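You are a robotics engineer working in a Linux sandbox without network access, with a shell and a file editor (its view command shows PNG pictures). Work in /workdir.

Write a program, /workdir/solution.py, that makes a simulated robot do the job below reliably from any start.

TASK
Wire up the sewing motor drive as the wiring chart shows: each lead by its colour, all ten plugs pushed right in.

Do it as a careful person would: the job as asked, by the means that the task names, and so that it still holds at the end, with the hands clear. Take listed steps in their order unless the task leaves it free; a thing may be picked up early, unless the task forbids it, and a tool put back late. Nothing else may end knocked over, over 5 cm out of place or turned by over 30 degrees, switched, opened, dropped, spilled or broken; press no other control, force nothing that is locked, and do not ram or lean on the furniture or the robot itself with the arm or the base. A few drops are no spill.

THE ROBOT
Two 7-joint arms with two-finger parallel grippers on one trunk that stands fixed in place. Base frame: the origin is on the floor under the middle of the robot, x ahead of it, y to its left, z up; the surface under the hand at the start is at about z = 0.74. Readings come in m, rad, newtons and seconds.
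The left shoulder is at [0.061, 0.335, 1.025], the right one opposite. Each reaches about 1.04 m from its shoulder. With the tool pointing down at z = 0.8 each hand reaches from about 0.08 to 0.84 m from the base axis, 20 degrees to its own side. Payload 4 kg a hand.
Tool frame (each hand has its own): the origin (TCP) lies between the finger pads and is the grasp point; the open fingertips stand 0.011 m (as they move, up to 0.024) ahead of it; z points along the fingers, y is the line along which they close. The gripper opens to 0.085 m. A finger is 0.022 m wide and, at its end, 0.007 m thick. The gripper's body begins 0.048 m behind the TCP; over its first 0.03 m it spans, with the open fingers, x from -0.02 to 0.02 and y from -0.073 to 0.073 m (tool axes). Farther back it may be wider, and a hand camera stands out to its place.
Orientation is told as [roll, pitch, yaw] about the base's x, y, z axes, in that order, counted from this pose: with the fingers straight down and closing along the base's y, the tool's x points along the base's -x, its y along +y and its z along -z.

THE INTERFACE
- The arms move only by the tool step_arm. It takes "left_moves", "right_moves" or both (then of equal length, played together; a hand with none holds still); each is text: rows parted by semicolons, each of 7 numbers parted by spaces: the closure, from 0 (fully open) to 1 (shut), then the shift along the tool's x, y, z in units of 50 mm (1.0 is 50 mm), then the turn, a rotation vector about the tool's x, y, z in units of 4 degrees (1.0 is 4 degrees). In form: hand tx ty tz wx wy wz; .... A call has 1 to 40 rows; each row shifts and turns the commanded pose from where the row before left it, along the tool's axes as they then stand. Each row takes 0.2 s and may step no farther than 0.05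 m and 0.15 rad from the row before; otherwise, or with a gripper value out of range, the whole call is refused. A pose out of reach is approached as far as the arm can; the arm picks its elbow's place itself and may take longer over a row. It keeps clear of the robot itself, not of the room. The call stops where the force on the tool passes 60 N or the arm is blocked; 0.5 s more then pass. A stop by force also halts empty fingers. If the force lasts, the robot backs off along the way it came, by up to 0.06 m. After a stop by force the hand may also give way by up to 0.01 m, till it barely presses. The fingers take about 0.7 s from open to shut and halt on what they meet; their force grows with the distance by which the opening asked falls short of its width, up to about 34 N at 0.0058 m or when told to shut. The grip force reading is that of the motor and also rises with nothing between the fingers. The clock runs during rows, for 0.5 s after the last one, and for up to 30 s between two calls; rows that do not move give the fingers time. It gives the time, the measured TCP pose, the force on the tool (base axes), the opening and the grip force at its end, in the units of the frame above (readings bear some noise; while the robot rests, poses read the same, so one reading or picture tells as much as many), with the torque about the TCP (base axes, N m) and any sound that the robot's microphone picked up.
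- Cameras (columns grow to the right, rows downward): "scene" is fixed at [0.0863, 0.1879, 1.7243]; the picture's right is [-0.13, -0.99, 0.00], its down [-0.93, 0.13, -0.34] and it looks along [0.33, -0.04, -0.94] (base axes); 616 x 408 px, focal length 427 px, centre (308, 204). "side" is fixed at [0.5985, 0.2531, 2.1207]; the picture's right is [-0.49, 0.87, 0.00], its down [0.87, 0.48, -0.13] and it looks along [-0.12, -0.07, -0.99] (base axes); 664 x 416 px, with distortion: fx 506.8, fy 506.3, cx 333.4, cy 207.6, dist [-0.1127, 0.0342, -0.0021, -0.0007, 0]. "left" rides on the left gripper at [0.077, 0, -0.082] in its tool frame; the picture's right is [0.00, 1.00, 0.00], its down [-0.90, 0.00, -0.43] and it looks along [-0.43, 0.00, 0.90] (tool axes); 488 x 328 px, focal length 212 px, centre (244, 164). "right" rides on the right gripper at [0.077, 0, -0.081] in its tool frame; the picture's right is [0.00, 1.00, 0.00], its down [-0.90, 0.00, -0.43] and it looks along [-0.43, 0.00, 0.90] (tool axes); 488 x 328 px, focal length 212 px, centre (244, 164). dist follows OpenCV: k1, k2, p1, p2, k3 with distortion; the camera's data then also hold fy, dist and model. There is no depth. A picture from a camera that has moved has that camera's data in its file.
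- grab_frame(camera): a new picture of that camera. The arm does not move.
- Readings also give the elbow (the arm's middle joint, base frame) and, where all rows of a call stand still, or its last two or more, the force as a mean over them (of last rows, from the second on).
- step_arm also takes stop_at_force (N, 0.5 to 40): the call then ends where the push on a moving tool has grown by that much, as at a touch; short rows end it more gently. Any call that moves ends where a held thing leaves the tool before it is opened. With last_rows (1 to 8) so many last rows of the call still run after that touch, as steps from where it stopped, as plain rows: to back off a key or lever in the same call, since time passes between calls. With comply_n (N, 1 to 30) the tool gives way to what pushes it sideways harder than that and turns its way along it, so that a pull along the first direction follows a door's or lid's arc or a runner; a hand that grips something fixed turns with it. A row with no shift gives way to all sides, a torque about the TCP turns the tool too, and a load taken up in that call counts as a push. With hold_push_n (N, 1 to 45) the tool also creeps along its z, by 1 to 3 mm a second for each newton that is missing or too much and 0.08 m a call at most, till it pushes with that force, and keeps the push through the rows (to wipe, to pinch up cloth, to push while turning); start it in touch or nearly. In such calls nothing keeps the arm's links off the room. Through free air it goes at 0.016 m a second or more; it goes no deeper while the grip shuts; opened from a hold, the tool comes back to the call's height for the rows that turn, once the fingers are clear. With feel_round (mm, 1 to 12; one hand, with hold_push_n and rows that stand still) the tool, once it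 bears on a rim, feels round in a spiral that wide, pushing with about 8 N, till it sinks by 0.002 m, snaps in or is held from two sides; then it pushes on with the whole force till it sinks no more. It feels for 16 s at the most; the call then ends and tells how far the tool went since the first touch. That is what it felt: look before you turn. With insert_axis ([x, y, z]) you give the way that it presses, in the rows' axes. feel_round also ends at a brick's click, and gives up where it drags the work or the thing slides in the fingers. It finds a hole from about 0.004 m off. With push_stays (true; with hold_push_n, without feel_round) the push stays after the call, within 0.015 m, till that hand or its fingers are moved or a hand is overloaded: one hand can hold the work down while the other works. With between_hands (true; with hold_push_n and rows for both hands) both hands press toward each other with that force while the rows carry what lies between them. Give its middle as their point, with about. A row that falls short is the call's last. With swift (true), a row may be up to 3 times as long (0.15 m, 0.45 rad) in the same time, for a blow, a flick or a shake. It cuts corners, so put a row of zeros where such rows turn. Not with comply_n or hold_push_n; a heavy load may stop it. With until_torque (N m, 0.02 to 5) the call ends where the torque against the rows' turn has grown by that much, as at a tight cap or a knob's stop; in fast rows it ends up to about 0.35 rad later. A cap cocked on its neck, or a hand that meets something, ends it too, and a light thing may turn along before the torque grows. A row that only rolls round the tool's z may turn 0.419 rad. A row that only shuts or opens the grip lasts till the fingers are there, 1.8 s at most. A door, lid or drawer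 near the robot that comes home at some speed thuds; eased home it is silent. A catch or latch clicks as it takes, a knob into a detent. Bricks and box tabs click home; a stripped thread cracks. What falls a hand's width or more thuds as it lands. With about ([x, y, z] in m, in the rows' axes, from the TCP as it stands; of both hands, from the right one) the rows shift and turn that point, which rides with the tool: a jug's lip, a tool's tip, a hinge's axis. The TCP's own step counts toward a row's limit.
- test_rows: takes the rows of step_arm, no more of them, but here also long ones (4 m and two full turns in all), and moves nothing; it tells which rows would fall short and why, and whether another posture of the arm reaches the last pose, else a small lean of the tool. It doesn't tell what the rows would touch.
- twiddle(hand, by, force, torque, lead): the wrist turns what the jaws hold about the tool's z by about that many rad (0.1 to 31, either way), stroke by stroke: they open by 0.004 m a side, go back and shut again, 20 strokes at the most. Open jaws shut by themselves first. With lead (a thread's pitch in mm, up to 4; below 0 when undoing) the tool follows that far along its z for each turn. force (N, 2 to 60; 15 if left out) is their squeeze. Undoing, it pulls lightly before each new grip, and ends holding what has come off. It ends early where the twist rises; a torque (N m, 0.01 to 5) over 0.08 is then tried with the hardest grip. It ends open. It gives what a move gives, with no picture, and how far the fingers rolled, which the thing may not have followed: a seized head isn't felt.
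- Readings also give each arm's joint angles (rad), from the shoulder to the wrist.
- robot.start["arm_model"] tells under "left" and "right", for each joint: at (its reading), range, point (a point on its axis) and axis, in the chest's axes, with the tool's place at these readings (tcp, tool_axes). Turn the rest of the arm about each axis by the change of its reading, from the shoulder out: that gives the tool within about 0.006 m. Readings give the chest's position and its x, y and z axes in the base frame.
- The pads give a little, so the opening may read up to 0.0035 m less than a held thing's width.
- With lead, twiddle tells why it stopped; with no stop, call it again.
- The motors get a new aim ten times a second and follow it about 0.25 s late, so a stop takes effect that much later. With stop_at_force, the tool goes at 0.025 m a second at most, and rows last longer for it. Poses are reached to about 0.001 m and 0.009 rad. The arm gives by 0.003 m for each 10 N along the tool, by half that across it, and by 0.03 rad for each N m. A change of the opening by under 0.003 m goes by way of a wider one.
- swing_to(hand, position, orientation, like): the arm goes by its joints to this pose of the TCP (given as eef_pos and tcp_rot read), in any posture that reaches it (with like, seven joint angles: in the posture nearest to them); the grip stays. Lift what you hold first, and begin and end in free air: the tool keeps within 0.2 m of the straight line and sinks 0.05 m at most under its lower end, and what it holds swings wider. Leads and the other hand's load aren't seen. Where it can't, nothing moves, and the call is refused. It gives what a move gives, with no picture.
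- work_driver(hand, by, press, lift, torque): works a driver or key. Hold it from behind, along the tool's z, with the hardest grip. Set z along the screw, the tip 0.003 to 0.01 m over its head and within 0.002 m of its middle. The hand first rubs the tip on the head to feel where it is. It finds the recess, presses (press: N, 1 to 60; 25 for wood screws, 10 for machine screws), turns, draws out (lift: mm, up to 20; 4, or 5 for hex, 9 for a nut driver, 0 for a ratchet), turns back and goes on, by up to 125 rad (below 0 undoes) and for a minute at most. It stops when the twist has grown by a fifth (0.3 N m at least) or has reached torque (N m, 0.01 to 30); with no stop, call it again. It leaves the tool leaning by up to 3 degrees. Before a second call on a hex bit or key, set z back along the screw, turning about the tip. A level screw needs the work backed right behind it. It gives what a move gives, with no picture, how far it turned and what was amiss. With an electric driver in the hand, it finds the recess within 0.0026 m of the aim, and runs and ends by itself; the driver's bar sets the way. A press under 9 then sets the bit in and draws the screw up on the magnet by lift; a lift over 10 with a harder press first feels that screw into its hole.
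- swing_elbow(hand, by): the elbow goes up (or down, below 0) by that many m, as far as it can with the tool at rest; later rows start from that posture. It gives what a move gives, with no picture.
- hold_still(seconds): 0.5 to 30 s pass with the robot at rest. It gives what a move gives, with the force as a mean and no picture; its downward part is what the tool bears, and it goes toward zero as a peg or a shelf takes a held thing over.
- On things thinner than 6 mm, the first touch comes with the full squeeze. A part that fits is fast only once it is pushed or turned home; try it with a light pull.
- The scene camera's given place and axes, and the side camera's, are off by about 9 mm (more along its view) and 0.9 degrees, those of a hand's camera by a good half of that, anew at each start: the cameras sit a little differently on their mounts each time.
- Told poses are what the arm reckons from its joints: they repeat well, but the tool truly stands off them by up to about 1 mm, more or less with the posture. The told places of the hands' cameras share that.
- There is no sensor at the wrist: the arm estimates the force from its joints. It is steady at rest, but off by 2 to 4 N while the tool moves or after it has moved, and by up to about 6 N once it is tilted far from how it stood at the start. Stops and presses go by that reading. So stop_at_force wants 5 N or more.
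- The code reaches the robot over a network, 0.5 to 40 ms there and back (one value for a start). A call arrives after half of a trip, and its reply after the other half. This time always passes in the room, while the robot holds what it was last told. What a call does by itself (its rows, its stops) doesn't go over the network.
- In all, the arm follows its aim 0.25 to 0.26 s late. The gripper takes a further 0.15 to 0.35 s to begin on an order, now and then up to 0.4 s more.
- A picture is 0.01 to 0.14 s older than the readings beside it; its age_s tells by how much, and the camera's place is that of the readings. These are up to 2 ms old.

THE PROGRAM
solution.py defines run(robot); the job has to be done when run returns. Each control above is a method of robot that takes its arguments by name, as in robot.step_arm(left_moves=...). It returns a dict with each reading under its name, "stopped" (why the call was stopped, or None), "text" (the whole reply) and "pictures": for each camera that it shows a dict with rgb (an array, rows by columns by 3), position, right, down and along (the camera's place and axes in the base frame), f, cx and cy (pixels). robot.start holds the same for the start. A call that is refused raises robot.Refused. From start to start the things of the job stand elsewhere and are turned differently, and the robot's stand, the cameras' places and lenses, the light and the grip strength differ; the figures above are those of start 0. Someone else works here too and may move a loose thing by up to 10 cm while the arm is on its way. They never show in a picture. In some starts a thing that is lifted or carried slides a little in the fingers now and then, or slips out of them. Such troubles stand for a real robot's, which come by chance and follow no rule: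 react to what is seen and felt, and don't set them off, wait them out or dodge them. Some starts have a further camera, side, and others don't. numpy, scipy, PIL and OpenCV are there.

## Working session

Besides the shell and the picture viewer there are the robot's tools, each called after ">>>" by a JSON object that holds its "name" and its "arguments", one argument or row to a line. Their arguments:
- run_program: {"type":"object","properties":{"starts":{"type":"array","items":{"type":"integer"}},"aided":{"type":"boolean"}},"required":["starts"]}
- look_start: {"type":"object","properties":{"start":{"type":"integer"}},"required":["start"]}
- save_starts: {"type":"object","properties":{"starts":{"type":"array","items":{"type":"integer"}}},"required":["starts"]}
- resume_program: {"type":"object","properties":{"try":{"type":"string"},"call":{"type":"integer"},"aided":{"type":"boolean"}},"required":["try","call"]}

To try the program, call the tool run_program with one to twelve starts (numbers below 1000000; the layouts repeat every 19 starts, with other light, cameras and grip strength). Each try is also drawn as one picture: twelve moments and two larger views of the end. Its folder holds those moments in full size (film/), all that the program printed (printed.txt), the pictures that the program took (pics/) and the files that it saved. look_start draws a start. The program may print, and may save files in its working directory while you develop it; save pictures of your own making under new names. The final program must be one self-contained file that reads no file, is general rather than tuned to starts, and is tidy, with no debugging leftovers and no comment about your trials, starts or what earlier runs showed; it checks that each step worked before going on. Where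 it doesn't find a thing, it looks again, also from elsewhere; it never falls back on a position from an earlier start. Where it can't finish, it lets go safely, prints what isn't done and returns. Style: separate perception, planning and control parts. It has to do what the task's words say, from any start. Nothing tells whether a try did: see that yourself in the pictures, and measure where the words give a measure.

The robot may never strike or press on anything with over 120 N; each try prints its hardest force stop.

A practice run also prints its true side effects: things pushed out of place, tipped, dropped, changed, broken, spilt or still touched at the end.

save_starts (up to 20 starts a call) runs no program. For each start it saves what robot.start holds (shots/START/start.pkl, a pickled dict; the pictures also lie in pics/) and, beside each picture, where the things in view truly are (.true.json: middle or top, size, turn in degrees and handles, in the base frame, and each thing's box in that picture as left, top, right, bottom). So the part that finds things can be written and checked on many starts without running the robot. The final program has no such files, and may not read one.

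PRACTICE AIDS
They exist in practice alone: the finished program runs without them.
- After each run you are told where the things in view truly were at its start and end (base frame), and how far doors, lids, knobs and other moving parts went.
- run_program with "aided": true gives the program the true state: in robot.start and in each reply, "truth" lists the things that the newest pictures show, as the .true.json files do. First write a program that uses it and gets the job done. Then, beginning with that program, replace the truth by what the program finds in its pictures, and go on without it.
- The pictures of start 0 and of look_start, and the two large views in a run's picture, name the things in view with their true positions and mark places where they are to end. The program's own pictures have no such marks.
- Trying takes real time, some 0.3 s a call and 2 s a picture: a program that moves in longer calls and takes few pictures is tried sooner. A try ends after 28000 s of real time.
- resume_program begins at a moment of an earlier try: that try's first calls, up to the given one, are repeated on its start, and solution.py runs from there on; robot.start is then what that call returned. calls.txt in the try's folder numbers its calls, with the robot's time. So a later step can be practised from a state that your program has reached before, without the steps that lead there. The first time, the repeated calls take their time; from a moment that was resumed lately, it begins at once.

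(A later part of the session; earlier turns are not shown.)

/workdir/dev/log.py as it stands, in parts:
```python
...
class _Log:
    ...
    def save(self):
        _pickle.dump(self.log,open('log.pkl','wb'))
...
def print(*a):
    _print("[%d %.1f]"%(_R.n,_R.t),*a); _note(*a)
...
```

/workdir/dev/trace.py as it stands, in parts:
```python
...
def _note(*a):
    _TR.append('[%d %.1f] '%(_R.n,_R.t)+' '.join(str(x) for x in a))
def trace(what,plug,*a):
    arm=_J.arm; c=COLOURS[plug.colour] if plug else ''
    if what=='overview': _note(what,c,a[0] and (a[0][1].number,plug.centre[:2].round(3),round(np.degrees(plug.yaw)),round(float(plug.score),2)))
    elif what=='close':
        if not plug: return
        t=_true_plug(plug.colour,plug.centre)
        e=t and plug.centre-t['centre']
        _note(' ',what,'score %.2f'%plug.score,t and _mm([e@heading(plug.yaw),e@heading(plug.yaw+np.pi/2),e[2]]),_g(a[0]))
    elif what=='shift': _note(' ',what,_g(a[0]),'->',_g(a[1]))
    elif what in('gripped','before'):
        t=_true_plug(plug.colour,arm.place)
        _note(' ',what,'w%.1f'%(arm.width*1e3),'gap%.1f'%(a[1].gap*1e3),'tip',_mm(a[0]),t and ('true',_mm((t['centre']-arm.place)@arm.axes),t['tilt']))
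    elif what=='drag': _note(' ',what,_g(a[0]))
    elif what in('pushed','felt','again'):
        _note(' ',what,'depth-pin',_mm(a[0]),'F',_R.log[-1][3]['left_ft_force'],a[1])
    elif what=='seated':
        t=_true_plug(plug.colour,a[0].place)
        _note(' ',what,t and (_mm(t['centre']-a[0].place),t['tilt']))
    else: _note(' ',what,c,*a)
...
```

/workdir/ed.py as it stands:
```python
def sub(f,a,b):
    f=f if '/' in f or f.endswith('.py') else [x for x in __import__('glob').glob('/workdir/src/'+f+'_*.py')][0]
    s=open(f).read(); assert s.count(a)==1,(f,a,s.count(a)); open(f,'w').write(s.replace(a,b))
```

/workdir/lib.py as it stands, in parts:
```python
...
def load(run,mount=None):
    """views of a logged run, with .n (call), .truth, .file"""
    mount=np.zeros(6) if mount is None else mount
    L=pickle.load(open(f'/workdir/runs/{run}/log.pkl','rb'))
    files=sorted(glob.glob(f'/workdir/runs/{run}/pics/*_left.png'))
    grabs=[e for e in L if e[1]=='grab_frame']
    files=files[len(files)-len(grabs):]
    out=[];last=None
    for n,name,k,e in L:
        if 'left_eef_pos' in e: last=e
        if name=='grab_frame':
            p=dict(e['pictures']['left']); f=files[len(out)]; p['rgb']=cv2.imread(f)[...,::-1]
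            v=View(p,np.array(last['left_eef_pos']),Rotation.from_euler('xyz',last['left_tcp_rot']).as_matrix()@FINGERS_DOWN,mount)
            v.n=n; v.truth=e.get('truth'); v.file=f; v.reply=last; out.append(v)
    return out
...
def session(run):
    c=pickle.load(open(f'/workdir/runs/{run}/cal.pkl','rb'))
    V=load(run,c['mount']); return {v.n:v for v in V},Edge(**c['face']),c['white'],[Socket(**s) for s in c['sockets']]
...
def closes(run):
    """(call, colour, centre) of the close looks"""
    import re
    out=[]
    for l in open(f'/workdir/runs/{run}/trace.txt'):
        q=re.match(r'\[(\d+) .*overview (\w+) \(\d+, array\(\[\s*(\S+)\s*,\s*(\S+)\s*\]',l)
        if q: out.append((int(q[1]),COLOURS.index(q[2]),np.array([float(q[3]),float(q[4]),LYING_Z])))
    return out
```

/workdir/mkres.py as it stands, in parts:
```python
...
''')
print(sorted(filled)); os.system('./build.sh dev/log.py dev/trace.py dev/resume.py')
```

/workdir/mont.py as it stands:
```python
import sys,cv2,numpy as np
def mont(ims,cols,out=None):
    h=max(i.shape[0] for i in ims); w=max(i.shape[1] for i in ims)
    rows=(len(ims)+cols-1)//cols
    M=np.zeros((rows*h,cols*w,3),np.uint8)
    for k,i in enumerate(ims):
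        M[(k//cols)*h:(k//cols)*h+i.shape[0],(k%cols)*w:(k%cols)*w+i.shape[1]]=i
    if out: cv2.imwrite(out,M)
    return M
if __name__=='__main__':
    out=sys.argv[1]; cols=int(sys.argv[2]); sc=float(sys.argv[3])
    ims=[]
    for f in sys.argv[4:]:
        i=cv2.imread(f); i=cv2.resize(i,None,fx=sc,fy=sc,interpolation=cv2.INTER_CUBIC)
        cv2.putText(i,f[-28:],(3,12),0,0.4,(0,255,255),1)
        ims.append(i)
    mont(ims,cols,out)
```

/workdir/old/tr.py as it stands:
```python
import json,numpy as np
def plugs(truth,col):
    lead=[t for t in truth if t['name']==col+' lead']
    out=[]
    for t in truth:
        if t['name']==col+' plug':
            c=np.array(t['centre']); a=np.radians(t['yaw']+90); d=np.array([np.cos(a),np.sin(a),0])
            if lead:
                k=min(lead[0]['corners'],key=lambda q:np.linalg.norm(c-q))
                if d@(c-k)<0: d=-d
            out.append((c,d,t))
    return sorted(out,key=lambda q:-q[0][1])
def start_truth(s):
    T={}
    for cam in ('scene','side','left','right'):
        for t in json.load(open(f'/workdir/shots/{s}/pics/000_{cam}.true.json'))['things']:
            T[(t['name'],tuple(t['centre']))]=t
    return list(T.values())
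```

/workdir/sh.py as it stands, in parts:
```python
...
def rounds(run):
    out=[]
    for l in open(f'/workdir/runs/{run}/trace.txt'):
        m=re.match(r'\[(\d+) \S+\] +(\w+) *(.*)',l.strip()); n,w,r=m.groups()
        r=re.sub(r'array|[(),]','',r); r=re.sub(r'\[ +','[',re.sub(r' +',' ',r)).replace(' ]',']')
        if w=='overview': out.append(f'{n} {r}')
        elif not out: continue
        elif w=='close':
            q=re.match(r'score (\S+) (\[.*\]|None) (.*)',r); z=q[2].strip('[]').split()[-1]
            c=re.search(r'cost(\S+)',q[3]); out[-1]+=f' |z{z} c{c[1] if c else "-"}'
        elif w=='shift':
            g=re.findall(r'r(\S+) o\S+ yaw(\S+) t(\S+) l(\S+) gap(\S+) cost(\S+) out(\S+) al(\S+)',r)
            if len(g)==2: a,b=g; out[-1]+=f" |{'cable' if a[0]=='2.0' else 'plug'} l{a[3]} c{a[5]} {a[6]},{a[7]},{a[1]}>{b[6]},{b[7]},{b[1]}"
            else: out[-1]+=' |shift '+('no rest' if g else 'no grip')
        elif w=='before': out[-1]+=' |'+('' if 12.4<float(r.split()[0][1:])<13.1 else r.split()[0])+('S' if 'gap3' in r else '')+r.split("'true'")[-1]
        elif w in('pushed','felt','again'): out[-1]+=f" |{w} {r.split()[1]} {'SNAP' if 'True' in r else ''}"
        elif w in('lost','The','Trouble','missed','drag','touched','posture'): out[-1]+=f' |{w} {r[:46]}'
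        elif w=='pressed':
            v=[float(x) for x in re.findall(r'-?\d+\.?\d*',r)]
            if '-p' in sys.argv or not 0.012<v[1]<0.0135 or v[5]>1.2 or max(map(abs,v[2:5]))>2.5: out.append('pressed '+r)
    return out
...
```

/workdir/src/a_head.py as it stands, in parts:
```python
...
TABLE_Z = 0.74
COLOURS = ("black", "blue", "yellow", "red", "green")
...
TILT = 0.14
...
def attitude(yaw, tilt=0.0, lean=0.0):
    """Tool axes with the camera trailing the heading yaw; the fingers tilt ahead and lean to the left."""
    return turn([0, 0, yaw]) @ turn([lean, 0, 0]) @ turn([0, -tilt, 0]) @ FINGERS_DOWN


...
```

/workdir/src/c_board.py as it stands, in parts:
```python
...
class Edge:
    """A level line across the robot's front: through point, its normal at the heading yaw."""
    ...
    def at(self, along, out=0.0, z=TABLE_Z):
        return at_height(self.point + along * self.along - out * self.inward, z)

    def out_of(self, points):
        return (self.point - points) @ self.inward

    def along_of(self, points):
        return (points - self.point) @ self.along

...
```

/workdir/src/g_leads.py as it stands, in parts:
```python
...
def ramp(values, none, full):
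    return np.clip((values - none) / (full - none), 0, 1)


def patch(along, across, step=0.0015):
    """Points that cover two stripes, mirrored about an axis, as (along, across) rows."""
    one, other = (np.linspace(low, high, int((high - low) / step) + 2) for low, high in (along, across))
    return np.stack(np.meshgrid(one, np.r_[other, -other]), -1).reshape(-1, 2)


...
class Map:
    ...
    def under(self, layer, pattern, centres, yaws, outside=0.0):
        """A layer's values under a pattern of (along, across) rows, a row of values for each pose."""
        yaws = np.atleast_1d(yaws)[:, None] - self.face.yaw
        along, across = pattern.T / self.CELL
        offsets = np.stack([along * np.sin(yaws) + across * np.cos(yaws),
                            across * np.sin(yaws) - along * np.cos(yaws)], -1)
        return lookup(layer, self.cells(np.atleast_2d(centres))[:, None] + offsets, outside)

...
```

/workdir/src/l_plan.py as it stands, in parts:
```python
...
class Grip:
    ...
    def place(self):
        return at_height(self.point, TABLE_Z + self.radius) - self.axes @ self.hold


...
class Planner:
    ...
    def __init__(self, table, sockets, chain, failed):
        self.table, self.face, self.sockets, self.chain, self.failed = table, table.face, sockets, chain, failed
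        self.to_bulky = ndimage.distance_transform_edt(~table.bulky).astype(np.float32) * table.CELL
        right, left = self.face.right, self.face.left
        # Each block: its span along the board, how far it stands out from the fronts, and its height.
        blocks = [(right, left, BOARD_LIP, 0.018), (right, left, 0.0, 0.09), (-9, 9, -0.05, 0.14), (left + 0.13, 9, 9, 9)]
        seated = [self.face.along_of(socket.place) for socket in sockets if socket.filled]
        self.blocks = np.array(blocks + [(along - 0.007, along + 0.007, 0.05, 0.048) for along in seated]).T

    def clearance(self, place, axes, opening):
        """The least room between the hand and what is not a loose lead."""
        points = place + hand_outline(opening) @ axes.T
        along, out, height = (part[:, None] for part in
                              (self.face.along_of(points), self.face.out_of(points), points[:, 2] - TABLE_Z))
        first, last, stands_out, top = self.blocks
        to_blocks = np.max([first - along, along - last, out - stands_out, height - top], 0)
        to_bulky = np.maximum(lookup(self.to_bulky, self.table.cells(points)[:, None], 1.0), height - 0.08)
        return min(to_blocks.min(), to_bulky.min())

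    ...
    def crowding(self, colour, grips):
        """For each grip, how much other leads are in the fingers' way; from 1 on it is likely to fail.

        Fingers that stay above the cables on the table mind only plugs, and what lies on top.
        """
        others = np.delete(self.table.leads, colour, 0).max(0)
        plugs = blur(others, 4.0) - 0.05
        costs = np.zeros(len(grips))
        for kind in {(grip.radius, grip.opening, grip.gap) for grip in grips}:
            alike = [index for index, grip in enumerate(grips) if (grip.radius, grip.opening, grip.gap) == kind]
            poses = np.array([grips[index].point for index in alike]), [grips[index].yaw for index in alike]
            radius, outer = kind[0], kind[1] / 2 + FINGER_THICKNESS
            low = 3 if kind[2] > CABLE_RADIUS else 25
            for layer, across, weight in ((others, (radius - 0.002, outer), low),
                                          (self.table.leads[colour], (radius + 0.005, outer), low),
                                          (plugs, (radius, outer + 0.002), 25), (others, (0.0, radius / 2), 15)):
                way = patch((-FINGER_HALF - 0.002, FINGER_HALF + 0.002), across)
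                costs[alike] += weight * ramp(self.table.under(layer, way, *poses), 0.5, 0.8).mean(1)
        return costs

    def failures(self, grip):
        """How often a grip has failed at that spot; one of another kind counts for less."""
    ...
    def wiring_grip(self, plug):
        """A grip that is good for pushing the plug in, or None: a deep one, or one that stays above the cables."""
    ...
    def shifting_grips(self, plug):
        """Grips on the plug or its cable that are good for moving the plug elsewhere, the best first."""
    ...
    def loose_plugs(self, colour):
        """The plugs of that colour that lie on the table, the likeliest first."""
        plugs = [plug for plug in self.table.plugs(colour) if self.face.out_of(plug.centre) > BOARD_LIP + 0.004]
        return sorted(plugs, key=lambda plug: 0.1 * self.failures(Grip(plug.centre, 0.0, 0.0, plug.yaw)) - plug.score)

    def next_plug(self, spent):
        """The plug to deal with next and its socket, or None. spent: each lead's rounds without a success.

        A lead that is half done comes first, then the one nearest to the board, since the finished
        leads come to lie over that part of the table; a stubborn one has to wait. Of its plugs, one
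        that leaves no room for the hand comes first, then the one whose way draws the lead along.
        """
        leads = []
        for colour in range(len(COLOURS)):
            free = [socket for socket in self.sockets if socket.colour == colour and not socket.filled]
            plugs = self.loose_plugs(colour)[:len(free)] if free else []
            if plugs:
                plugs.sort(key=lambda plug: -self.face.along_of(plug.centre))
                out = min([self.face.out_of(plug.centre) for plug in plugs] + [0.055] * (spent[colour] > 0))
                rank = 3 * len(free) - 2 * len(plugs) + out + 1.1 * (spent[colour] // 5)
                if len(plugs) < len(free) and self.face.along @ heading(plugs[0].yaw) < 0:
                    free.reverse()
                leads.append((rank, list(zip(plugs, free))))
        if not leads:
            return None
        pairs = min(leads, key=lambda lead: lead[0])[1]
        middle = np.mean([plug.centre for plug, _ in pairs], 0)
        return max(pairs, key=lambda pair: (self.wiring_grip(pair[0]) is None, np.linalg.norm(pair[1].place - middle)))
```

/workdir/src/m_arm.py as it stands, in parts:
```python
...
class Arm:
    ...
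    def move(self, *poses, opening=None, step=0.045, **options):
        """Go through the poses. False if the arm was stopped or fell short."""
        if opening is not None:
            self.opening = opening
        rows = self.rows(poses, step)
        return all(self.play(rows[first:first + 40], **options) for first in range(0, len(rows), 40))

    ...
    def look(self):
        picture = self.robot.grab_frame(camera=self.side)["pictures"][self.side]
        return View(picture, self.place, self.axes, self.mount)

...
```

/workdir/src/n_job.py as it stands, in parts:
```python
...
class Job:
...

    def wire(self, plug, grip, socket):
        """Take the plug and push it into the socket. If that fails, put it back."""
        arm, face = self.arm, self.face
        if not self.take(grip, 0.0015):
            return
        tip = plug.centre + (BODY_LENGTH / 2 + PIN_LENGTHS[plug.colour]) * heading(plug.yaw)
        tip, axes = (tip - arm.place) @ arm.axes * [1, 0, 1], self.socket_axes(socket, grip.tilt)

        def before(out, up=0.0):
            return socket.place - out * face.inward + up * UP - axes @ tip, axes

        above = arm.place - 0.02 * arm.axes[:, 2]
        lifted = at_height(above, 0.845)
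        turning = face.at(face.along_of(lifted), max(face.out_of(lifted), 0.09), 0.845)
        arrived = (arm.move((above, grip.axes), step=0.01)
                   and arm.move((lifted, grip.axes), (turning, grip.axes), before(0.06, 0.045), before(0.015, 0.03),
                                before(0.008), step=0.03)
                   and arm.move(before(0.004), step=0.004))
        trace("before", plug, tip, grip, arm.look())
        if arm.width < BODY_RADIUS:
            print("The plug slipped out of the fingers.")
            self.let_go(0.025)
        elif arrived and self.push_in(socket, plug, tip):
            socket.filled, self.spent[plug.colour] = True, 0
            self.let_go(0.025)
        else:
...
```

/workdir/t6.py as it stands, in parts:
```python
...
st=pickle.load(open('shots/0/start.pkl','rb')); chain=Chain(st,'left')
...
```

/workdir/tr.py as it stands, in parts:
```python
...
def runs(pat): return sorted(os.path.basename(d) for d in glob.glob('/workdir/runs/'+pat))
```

```bash
cd /workdir; python3 sh.py 014_start4 014_start11 | cut -c1-230
```

```text
014_start4
  22 yellow 4 [0.617 0.029] 18 0.91 |z-0.5 c0.00 | [-3.6 -0.4 18.8] 88 |pushed -0.5 SNAP
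  39 yellow 8 [0.442 -0.181] -99 0.97 |z-0.5 c0.00 | [-4.9 0.4 19.1] 91 |pushed -0.6 SNAP
  56 blue 5 [0.605 -0.168] -86 0.99 |z0.5 c- |plug l14 c0.32 0.047,-0.210,-85>0.147,-0.250,-108
  71 blue 2 [0.6 0.15] 78 0.99 |z-0.5 c- |plug l-14 c0.24 0.051,0.097,79>0.070,-0.013,34
  86 blue 5 [0.489 -0.3] -89 0.94 |z-0.5 c- |cable l0 c0.92 0.167,-0.253,-101>0.217,-0.233,-101
  101 blue 2 [0.581 0.044] 43 0.95 |z-1.5 c0.40 |S [-6.3 0. 21.6] 83 |pushed -4.1  |felt -1.7 SNAP
  120 blue 5 [0.448 -0.067] -96 0.95 |z-0.5 c0.00 | [-4. 0.2 20.] 90 |pushed -1.1 SNAP
  137 red 9 [0.588 -0.039] -52 0.97 |z-0.5 c0.00 | [-4.8 0.5 19.4] 88 |pushed -0.6 SNAP
  154 red 6 [0.545 0.133] 71 0.97 |z-0.5 c2.52 |cable l0 c1.22 0.146,-0.054,85>0.176,-0.164,85
  169 red 6 [0.507 -0.027] 37 0.99 |z-0.5 c0.52 |S [-6.9 0.3 21.9] 87 |pushed -0.1 SNAP
  186 black 1 [0.562 0.142] 86 0.96 |z-0.5 c0.00 | [-4. 0.3 19.6] 91 |pushed -0.6 SNAP
  203 black 3 [0.56 -0.015] -73 0.9 |z-0.5 c5.18 |plug l0 c0.08 0.089,-0.073,-73>0.079,-0.033,-6
  218 black 3 [0.549 -0.004] -58 0.91 |z-1.5 c1.79 |plug l0 c0.56 0.099,-0.059,-57>0.079,-0.069,11
  233 black 3 [0.564 -0.019] -25 0.87 |z-1.5 c0.00 | [-4.6 -0.2 17.4] 81 |pushed -9.0  |felt -4.2  |again -0.4 SNAP
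  254 green 10 [0.522 -0.168] -99 0.97 |z-0.5 c0.00 | [-6.4 0.1 19.9] 91 |pushed -0.9 SNAP
  271 green 7 [0.543 0.093] 77 0.91 |z-0.5 c4.56 |cable l0 c1.58 0.133,-0.160,93>0.163,-0.180,93
  286 green 7 [0.524 0.037] 70 0.91 |z-0.5 c0.60 |S [-8.7 -0.2 22.8] 99 |pushed -13.7  |felt -0.6 SNAP
  pressed 4 0.0 [-0.6 0.1 -0.1] [0. 0. 0.] False
  pressed 6 0.0 [0.1 -0.4 -0.4] [0. 0. 0.] False
  pressed 8 0.0128 [-0.3 0.5 -0.5] [2. -0.2 -0.1] False
  pressed 9 0.0 [0.4 0.9 -0.1] [0. 0. 0.] False
  363 yellow 4 [0.53 0.109] 58 0.81 |z-0.5 c0.56 |S [-6.8 -0.3 23.1] 89 |pushed -1.3 SNAP
  380 red 6 [0.638 0.004] -95 0.73 |z-0.5 c- |lost 
  386 red 6 [0.638 0.003] -94 0.82 |z-0.5 c- |lost 
  392 red 6 [0.641 0.033] 72 0.54 |z-0.5 c- |lost 
  398 red 6 [0.642 0.039] 74 0.67 |z-0.5 c- |lost 
  404 red 6 [0.637 0.001] -95 0.77 |z-0.5 c- |lost 
  410 red 9 [0.54 -0.404] -94 0.55 |lost 
  416 red 6 [0.638 0.006] -96 0.78 |z-0.5 c- |lost 
  422 red 6 [0.637 0.002] -97 0.87 |z-0.5 c- |lost 
  428 red 6 [0.642 0.03] 71 0.55 |lost 
  434 red 9 [0.542 -0.402] -91 0.63 |lost 
  440 red 6 [0.642 0.039] 77 0.64 |z-0.5 c- |lost 
  446 red 6 [0.638 0.006] -97 0.8 |z-0.5 c- |lost 
  452 red 9 [0.542 -0.402] -94 0.51 |lost 
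  458 red 6 [0.637 0.002] -99 0.85 |z-0.5 c- |lost 
  464 red 6 [0.641 0.033] 74 0.51 |lost 
  470 red 9 [0.541 -0.402] -93 0.56 |lost 
  476 red 9 [0.542 -0.404] -91 0.63 |lost 
  482 red 6 [0.642 0.038] 76 0.56 |lost 
014_start11
  22 blue 5 [0.483 -0.103] -74 0.93 |z0.5 c- |drag r0.0 o0 yaw0 t6 l0 gap11.5 cost1.20 out0.021 a |touched [0.0005 0.0003 0.0001]
  33 blue 5 [0.481 -0.099] -76 0.97 |z-0.5 c- |cable l8 c1.43 0.052,-0.042,-55>0.172,-0.071,-55
  48 blue 2 [0.418 0.216] 51 0.95 |z-0.5 c0.44 |S [-5.3 0.2 23.] 91 |pushed -0.5 SNAP
  65 blue 5 [0.355 -0.077] -85 0.97 |z-0.5 c0.49 |S [-5.6 0.5 22.7] 90 |pushed 0.2 SNAP
  82 black 1 [0.387 0.176] 58 0.87 |z-3.5 c0.80 |w13.5S [-5.2 -0.8 18.] 89 |pushed -3.0  |felt -4.0  |again 3.7 SNAP
  103 black 3 [0.359 0.002] -88 0.93 |z-0.5 c0.00 | [-2.7 -0.1 19.6] 93 |pushed 0.3 SNAP
  120 green 10 [0.391 -0.067] -90 0.97 |z-0.5 c0.00 | [-3.9 0.2 19.3] 91 |pushed -11.2  |felt 1.0 SNAP
  139 green 7 [0.351 0.08] 81 0.96 |z-0.5 c0.00 | [-5.7 0.1 20.3] 90 |pushed -0.0 SNAP
  156 yellow 4 [0.275 0.163] 103 0.97 |z-0.5 c0.13 | [-3.6 0.3 21.9] 90 |pushed -0.8 SNAP
  173 yellow 8 [0.363 -0.196] -79 0.96 |z-0.5 c0.00 | [-2.8 0.2 19.5] 90 |pushed -0.6 SNAP
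  190 red 9 [0.312 -0.115] -88 0.95 |z-0.5 c0.00 | [-3.9 0.3 21.1] 90 |pushed -1.5 SNAP
  207 red 6 [0.296 0.114] 100 0.94 |z-0.5 c- |plug l8 c0.14 0.206,0.062,100>0.166,0.032,77
  222 red 6 [0.335 0.087] 78 0.95 |z0.5 c0.00 | [-5.7 -0.3 21.] 94 |pushed -0.7 SNAP
  pressed 2 0.0127 [0.6 -0.4 -0.2] [1.4 0.4 -0.1] False
  pressed 5 0.0 [-0.3 -0.2 0.5] [0. 0. 0.] False
  pressed 9 0.0127 [-0.7 0.6 0.5] [2.2 0. -1.1] False
  299 blue 5 [0.478 0.068] -59 0.84 |z-0.5 c- |drag r0.0 o0 yaw0 t6 l0 gap11.5 cost1.20 out0.020 a |touched [0.0003 0.0006 0.0008]
  310 blue 5 [0.469 0.061] -72 0.89 |z-0.5 c- |cable l8 c1.26 0.055,0.114,-74>0.145,0.084,-74
  325 blue 5 [0.414 0.136] -35 0.98 |z-2.5 c0.52 |S [-8.6 -0. 19.9] 82 |pushed -11.3  |felt -7.3  |again -6.8  |again -3.1 SNAP
  pressed 1 0.0127 [-0.4 -0.7 -1.1] [1.9 0.4 0.1] False
  pressed 3 0.0 [0.7 -1.3 1.] [0. 0. 0.] False
  pressed 4 0.0127 [-0.7 0.1 0.2] [1.5 -0.1 -0.9] False
  408 black 3 [0.462 0.119] 107 0.71 |z-12.5 c- |lost 
  414 black 3 [0.463 0.119] 110 0.78 |z-12.5 c- |lost 
  420 black 3 [0.463 0.117] 108 0.79 |z-12.5 c- |lost 
  426 black 3 [0.462 0.118] 108 0.7 |z-12.5 c- |cable l8 c1.65 0.047,0.102,-107>0.097,0.042,-152 |missed 15.1 mm wide 1.8 mm off.
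  437 black 3 [0.463 0.119] 109 0.78 |z-11.5 c- |lost 
  443 black 3 [0.464 0.119] 109 0.78 |z-11.5 c- |lost 
  449 black 3 [0.465 0.112] -84 0.72 |z-11.5 c- |plug l20 c2.24 0.043,0.077,-74>0.103,-0.013,-141
  464 black 3 [0.384 0.045] 27 0.77 |z-4.5 c0.43 |missed 25.5 mm wide 3.1 mm off.
  475 black 3 [0.385 0.046] 30 0.85 |z-4.5 c0.72 |missed 21.3 mm wide 6.7 mm off.
  486 black 3 [0.385 0.044] 29 0.83 |z-4.5 c1.66 |S [-5.5 -0.3 20.9] 68 |pushed -8.3  |felt -4.4  |again -4.1  |again -4.1  |again -3.8  |again -3.4  |again -2.2 
  519 black 3 [0.37 0.043] 45 0.82 |z-2.5 c2.66 | [-4.2 -0. 17.8] 79 |pushed -4.8  |felt -3.6  |again 0.2 SNAP
  pressed 1 0.0 [0.2 0.1 0.3] [0. 0. 0.] False
  pressed 5 0.0 [-0.3 -0.4 -0.5] [0. 0. 0.] False
  599 black 1 [0.458 0.312] 12 0.91 |z-0.5 c0.00 | [-2.6 0.2 19.2] 91 |pushed 0.2 SNAP
  616 blue 5 [0.4 -0.012] -46 0.82 |z-0.5 c3.44 |plug l0 c0.63 0.096,-0.066,-46>0.076,-0.086,-1
  631 blue 5 [0.406 -0.021] -39 0.92 |z-0.5 c0.45 |S [-7. -0.3 19.8] 106 |pushed -9.2  |felt -0.6  |again 6.4  |again 6.3  |again 6.2  |again 5.7  |again 0.2 
  664 blue 5 [0.417 -0.014] -13 0.66 |z-3.5 c0.30 | [-3.2 -0.1 16.1] 109 |pushed -5.3  |felt -4.7  |again 5.1  |again 4.5  |again 3.8  |again 3.3  |again 1.8 
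  697 blue 5 [0.492 0.213] -26 0.58 |z-35.5 c- |cable l0 c0.74 0.074,0.173,13>0.164,0.243,13
  712 blue 5 [0.397 0.283] -17 0.94 |z-0.5 c0.00 | [-2.2 0. 19.] 86 |pushed 1.4 SNAP
  pressed 1 0.0 [0.6 -0.9 0.3] [0. 0. 0.] False
  pressed 2 0.0 [-0.7 0.1 0.4] [0. 0. 0.] False
  788 blue 2 [0.421 0.066] -138 0.75 |z-3.5 c- |plug l8 c0.73 0.087,0.013,-128>0.127,-0.077,-83
  803 blue 2 [0.38 -0.006] 57 0.84 |z-4.5 c0.82 |S [-0.6 0.1 14.6] 120 |pushed 1.0  |felt 1.9  |again 7.5  |again 7.4  |again 6.8  |again 6.2  |again 5.0 
  836 blue 2 [0.444 0.079] -11 0.56 |z-35.5 c- |cable l0 c1.10 0.116,-0.038,-76>0.146,-0.008,-76
  pressed 6 0.0 [-0. -0.1 -0.2] [0. 0. 0.] False
  pressed 9 0.0127 [-0.9 0.4 -0.3] [3.9 0. 0.3] False
  pressed 5 0.0127 [-0. 0.1 0.1] [1.4 -0.2 -0.2] False
```

```bash
cd /workdir && cat > t10.py <<'E'
# pull-outs: when a seated plug moves by over 1.5 mm
from lib import *
import re
for run in [r for a in sys.argv[1:] for r in runs(a)]:
    c=pickle.load(open(f'runs/{run}/cal.pkl','rb')); face=Edge(**c['face']); so=c['sockets']
    L=pickle.load(open(f'runs/{run}/log.pkl','rb')); st={}; prev={}
    TR=[(int(re.match(r'\[(\d+)',l)[1]),l) for l in open(f'runs/{run}/trace.txt') if 'overview' in l or 'pressed' in l]
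    pos={n:np.array(e['left_eef_pos']) for n,_,_,e in L if 'left_eef_pos' in e}
    f=lambda p:'(%.0f,%.0f,%.0f)'%(face.along_of(p)*1e3,face.out_of(p)*1e3,(p[2]-TABLE_Z)*1e3)
    for n,name,k,e in L:
        for s in so:
            T=[np.array(t['centre']) for t in e.get('truth') or [] if t['name']==COLOURS[s['colour']]+' plug']
            if not T: continue
            d=min(np.linalg.norm(t-s['place']+0.0125*face.inward) for t in T)
            if d>0.05 and len(T)<2: continue
            i=s['number']
            if d<0.0018: st[i]=0; prev[i]=n
            elif i in st and (d>0.003 and st[i]==0 or d>0.01 and st[i]==1):
                st[i]=1 if d<0.01 else 2
                w=[l for m,l in TR if m<n][-1]
                print(run,'socket',i,'al %.0f'%(face.along_of(s['place'])*1e3),'out by %.0f'%(d*1e3),f'calls {prev[i]}-{n}',re.sub(r'array|[(),]','',w.strip())[:40].split('] ',1)[1],' '.join(f(pos[m]) for m in range(max(prev[i],n-4),n+1) if m in pos)); prev[i]=n
            elif i in st: prev[i]=n
E
python3 t10.py '014*' '010*'
```

```text
014_start11 socket 2 al 162 out by 3 calls 89-90 overview black 1 [0.387 0.176 (119,120,48) (243,37,62)
014_start11 socket 5 al 9 out by 60 calls 89-90 overview black 1 [0.387 0.176 (119,120,48) (243,37,62)
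014_start11 socket 1 al 243 out by 5 calls 332-333 overview blue 5 [0.414 0.136 (93,99,48) (11,38,62)
014_start11 socket 3 al 89 out by 6 calls 332-333 overview blue 5 [0.414 0.136 (93,99,48) (11,38,62)
014_start11 socket 3 al 89 out by 14 calls 343-344 overview blue 5 [0.414 0.136 (11,26,60) (13,31,139)
014_start11 socket 5 al 9 out by 4 calls 343-344 overview blue 5 [0.414 0.136 (11,26,60) (13,31,139)
014_start11 socket 1 al 243 out by 4 calls 455-456 overview black 3 [0.465 0.11 (75,50,28) (74,56,76)
014_start11 socket 1 al 243 out by 63 calls 456-457 overview black 3 [0.465 0.11 (74,56,76) (-7,106,47)
014_start11 socket 5 al 9 out by 136 calls 459-460 overview black 3 [0.465 0.11 (-6,104,33) (2,116,135)
014_start11 socket 9 al -211 out by 3 calls 671-672 overview blue 5 [ 0.417 -0. (-62,96,45) (10,36,61)
014_start11 socket 2 al 162 out by 6 calls 703-704 overview blue 5 [0.492 0.21 (173,74,24) (172,71,71)
014_start11 socket 1 al 243 out by 152 calls 704-705 overview blue 5 [0.492 0.21 (172,71,71) (243,167,44)
014_start11 socket 2 al 162 out by 137 calls 704-705 overview blue 5 [0.492 0.21 (172,71,71) (243,167,44)
014_start11 socket 9 al -211 out by 4 calls 810-811 overview blue 2 [ 0.38  -0. (-64,128,48) (163,37,64)
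014_start11 socket 6 al -31 out by 4 calls 843-844 overview blue 2 [0.444 0.07 (-39,116,75) (-15,135,46)
014_start11 socket 6 al -31 out by 99 calls 844-845 overview blue 2 [0.444 0.07 (-15,135,46) (-2,156,24)
014_start4 socket 4 al 49 out by 84 calls 161-162 overview red 6 [0.545 0.133] (-55,145,73) (-163,174,42)
014_start4 socket 8 al -138 out by 5 calls 164-165 overview red 6 [0.545 0.133] (-164,173,28) (-160,170,136)
014_start4 socket 6 al -31 out by 3 calls 211-212 overview black 3 [ 0.56  -0. (-34,76,44) (-34,79,29)
014_start4 socket 6 al -31 out by 57 calls 240-241 overview black 3 [ 0.564 -0. (-65,97,45) (90,37,60)
014_start4 socket 9 al -210 out by 102 calls 240-241 overview black 3 [ 0.564 -0. (-65,97,45) (90,37,60)
010_start4 socket 5 al 9 out by 149 calls 172-173 overview red 6 [0.544 0.132] (71,110,78) (-17,180,42)
010_start4 socket 2 al 162 out by 4 calls 190-191 overview red 6 [0.469 0.057] (-54,191,27) (-53,189,141)
010_start6 socket 5 al 10 out by 125 calls 227-228 overview black 1 [0.362 0.17 (116,138,80) (196,160,41)
010_start6 socket 2 al 163 out by 4 calls 230-231 overview black 1 [0.362 0.17 (196,159,30) (196,159,138)
010_start7 socket 5 al 10 out by 4 calls 153-154 overview black 3 [0.511 0.07 (28,94,78) (67,82,42)
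010_start7 socket 5 al 10 out by 4 calls 168-169 overview black 3 [0.513 0.09 (43,93,79) (84,84,42)
```

```bash
cd /workdir && python3 - <<'E'
from lib import *
ims=[]
for r,a,b in (('014_start11',84,92),('014_start11',327,335),('014_start4',235,243),('014_start4',156,167)):
    V=session(r)[0]
    b=min(n for n in V if n>=b)
    for n in (a-2,a,b):
        im=V[n].rgb[::-1,::-1].astype(np.uint8).copy(); cv2.putText(im,f'{r} {n}',(5,15),0,0.5,(255,0,255),1); ims.append(im)
save('a',mont(ims,3),0.95)
E
```

```text
(no output)
```

View /workdir/view/a.png

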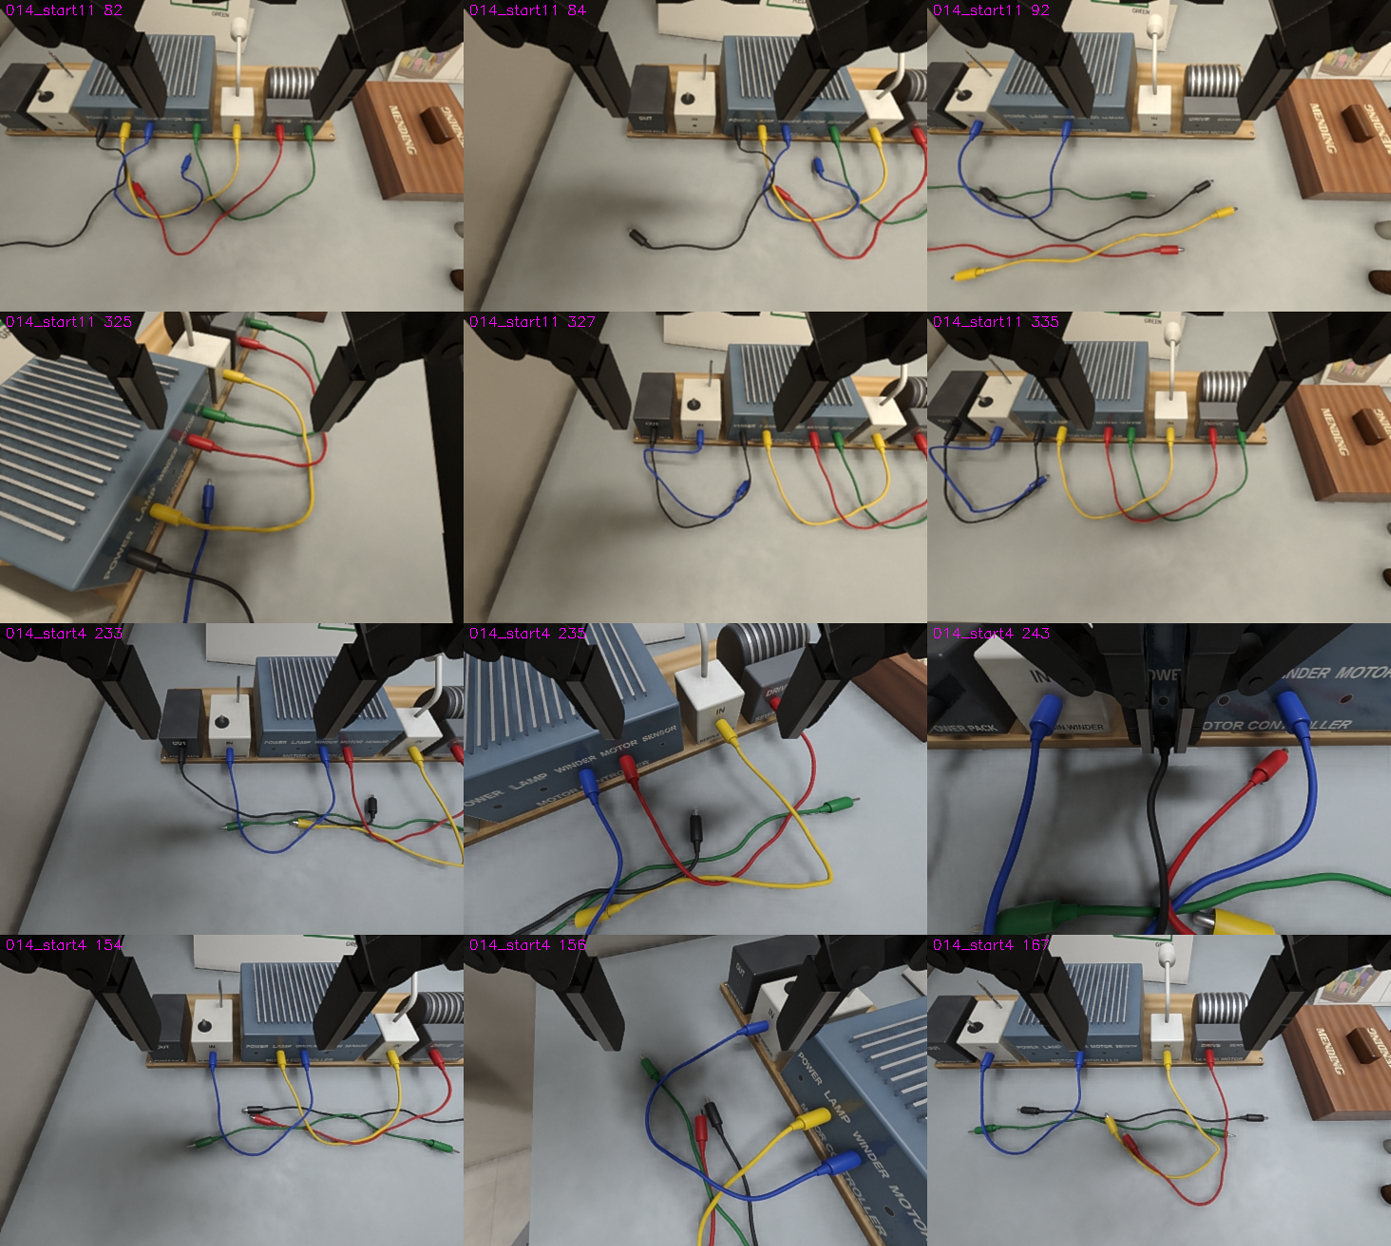

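```bash
cd /workdir && ls runs/014_start11/pics | wc -l; ls runs/014_start11/pics | tail -3; python3 - <<'E'
from ed import sub
sub('/workdir/lib.py',"""    files=files[len(files)-len(grabs):]
""","""    files=[f for f in files if not f.endswith('/000_left.png')]
""")
sub('/workdir/lib.py',"        if name=='grab_frame':\n","        if name=='grab_frame' and len(out)<len(files):\n")
sub('l','''        right, left = self.face.right, self.face.left
''','''        self.finished = [colour for colour in range(len(COLOURS)) if not self.free_sockets(colour)]
        right, left = self.face.right, self.face.left
''')
sub('l','''    def clearance(self''','''    def free_sockets(self, colour):
        return [socket for socket in self.sockets if socket.colour == colour and not socket.filled]

    def clearance(self''')
sub('l','''        Fingers that stay above the cables on the table mind only plugs, and what lies on top.
        """
        others = np.delete(self.table.leads, colour, 0).max(0)
''','''        Fingers that stay above the cables on the table mind only plugs, and what lies on top.
        All keep away from finished leads, which would be pulled out if they got caught.
        """
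        others = np.delete(self.table.leads, colour, 0).max(0)
        finished = self.table.leads[self.finished].max(0, initial=0)
''')
sub('l','''                costs[alike] += weight * ramp(self.table.under(layer, way, *poses), 0.5, 0.8).mean(1)
''','''                costs[alike] += weight * ramp(self.table.under(layer, way, *poses), 0.5, 0.8).mean(1)
            around = patch((-0.02 - 2.5 * radius, 0.02 + 2.5 * radius), (0.0, outer + 0.002))
            costs[alike] += 40 * ramp(self.table.under(finished, around, *poses), 0.5, 0.8).mean(1)
''')
s=open('src/l_plan.py').read()
i=s.index('    def next_plug(self, spent):')
s=s[:i]+'''    def effort(self, plug):
        """How hard it will be to get hold of the plug."""
        grip, other = self.wiring_grip(plug), next(self.shifting_grips(plug), None)
        return min(grip.cost if grip else 9, 1 + other.cost if other else 9, 3) + 3 * (1 - plug.score)

    def next_plug(self, spent):
        """The plug to deal with next and its socket, or None. spent: each lead's rounds without a success.

        A lead that is half done comes first, then the one nearest to the board, since the finished
        leads come to lie over that part of the table; a stubborn one has to wait. The plug that is
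        easier to take goes into the left one of the lead's sockets.
        """
        leads = []
        for colour in range(len(COLOURS)):
            free = self.free_sockets(colour)
            plugs = self.loose_plugs(colour)[:len(free)] if free else []
            if plugs:
                out = min([self.face.out_of(plug.centre) for plug in plugs] + [0.01] * (spent[colour] > 0))
                leads.append((len(free) + out + 1.1 * (spent[colour] // 5), plugs, free[0]))
        if not leads:
            return None
        _, plugs, socket = min(leads, key=lambda lead: lead[0])
        return min(plugs, key=self.effort), socket
'''
open('src/l_plan.py','w').write(s)
sub('n','''    def wire(self, plug, grip, socket):''','''    def hoist(self, socket):
        """Lift the whole lead clear of the others, and let its far end down to the right of the socket.

        It then lies on top, so that its second plug can't hook a finished lead on the way to its socket.
        """
        arm, face, axes = self.arm, self.face, attitude(self.face.yaw, TILT)
        along, high = face.along_of(socket.place), TABLE_Z + 0.43
        top = face.at(np.clip(face.along_of(arm.place), face.right + 0.1, face.left), 0.12, high)
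        ok = arm.move((top, axes), step=0.025)
        trace("hoisted", None, arm.look())
        ok = ok and arm.move((face.at(along - 0.22, 0.12, high), axes), step=0.02)
        trace("hoisted", None, arm.look())
        ok = ok and arm.move((face.at(along - 0.22, 0.12, high - 0.06), axes), step=0.01)
        trace("hoisted", None, arm.look())
        return ok and arm.move((face.at(along, 0.11, 0.86), axes), step=0.015)

    def wire(self, plug, grip, socket):''')
sub('n','''        arrived = (arm.move((above, grip.axes), step=0.01)
                   and arm.move((lifted, grip.axes), (turning, grip.axes), before(0.06, 0.045), before(0.015, 0.03),
                                before(0.008), step=0.03)
''','''        first = not any(each.filled for each in self.sockets if each.colour == plug.colour)
        arrived = (arm.move((above, grip.axes), step=0.01)
                   and arm.move((lifted, grip.axes), (turning, grip.axes), step=0.03)
                   and (not first or self.hoist(socket))
                   and arm.move(before(0.06, 0.045), before(0.015, 0.03), before(0.008), step=0.03)
''')
sub('dev/trace.py',"""    elif what=='drag':""","""    elif what=='hoisted':
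        f=_J.face; h=min((t for t in _R.truth if 'plug' in t['name']),key=lambda t:np.linalg.norm(t['centre']-arm.place))
        _note(' ',what,[(round(f.along_of(t['centre'])*1e3-f.along_of(arm.place)*1e3),round(f.out_of(t['centre'])*1e3-f.out_of(arm.place)*1e3),round((t['centre'][2]-arm.place[2])*1e3),t['tilt']) for t in _R.truth if t['name']==h['name']])
    elif what=='drag':""")
sub('/workdir/sh.py',"'touched','posture')","'touched','posture')+(('hoisted',) if '-h' in sys.argv else ())")
E
python3 mkres.py 010_start4 139 7; sed -n 138,141p runs/010_start4/calls.txt
```

```text
280
897_left.png
899_left.json
899_left.png
1267 solution.py
[2, 4, 5, 8]
138 204.4 s step_arm
139 204.4 s grab_frame
140 205.9 s step_arm
141 205.9 s grab_frame
```

>>> {"name": "resume_program", "arguments": {
  "try": "010_start4",
  "call": 139,
  "aided": true
}}

```text
start 4: the program ran to its end; ended at 430 s after 168 calls; force stops 0; side effects: none; picture: runs/015_start4/film.png
truly, at the start (base frame, m): black lead middle [0.558, -0.04, 0.742]; black plug middle [0.565, 0.147, 0.746], turned -178.0 degrees; black plug middle [0.548, -0.226, 0.746], turned -176.0 degrees; yellow lead middle [0.489, -0.081, 0.745]; yellow plug middle [0.62, 0.031, 0.747], turned 103.0 degrees; yellow plug middle [0.441, -0.251, 0.747], turned 1.0 degrees; blue lead middle [0.606, 0.02, 0.742]; blue plug middle [0.603, 0.207, 0.746], turned -174.0 degrees; blue plug middle [0.609, -0.167, 0.746], turned -172.0 degrees; red lead middle [0.551, 0.133, 0.743]; red plug middle [0.59, 0.312, 0.746], turned -23.0 degrees; red plug middle [0.592, -0.037, 0.747], turned -156.0 degrees; green lead middle [0.53, 0.048, 0.744]; green plug middle [0.51, 0.234, 0.746], turned 11.0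 degrees; green plug middle [0.505, -0.137, 0.746], turned 165.0 degrees; brown darning wool middle [0.432, -0.4, 0.761], turned -90.0 degrees
truly, at the end (base frame, m): black lead middle [0.461, 0.278, 0.749]; black plug middle [0.642, 0.293, 0.782], turned 98.0 degrees; black plug middle [0.333, 0.263, 0.65], turned 32.0 degrees; yellow lead middle [0.553, 0.004, 0.761]; yellow plug middle [0.641, 0.1, 0.782], turned 89.0 degrees; yellow plug middle [0.642, -0.087, 0.782], turned 89.0 degrees; blue lead middle [0.548, 0.139, 0.762]; blue plug middle [0.642, 0.213, 0.782], turned -95.0 degrees; blue plug middle [0.642, 0.06, 0.782], turned 82.0 degrees; red lead middle [0.4, -0.062, 0.714]; red plug middle [0.347, -0.073, 0.566], turned 32.0 degrees; red plug middle [0.553, -0.046, 0.75], turned -41.0 degrees; green lead middle [0.416, -0.155, 0.748]; green plug middle [0.412, -0.043, 0.747], turned -48.0 degrees; green plug middle [0.555, -0.132, 0.747], turned -51.0 degrees; brown darning wool middle [0.432, -0.4, 0.761], turned -90.0 degrees
```

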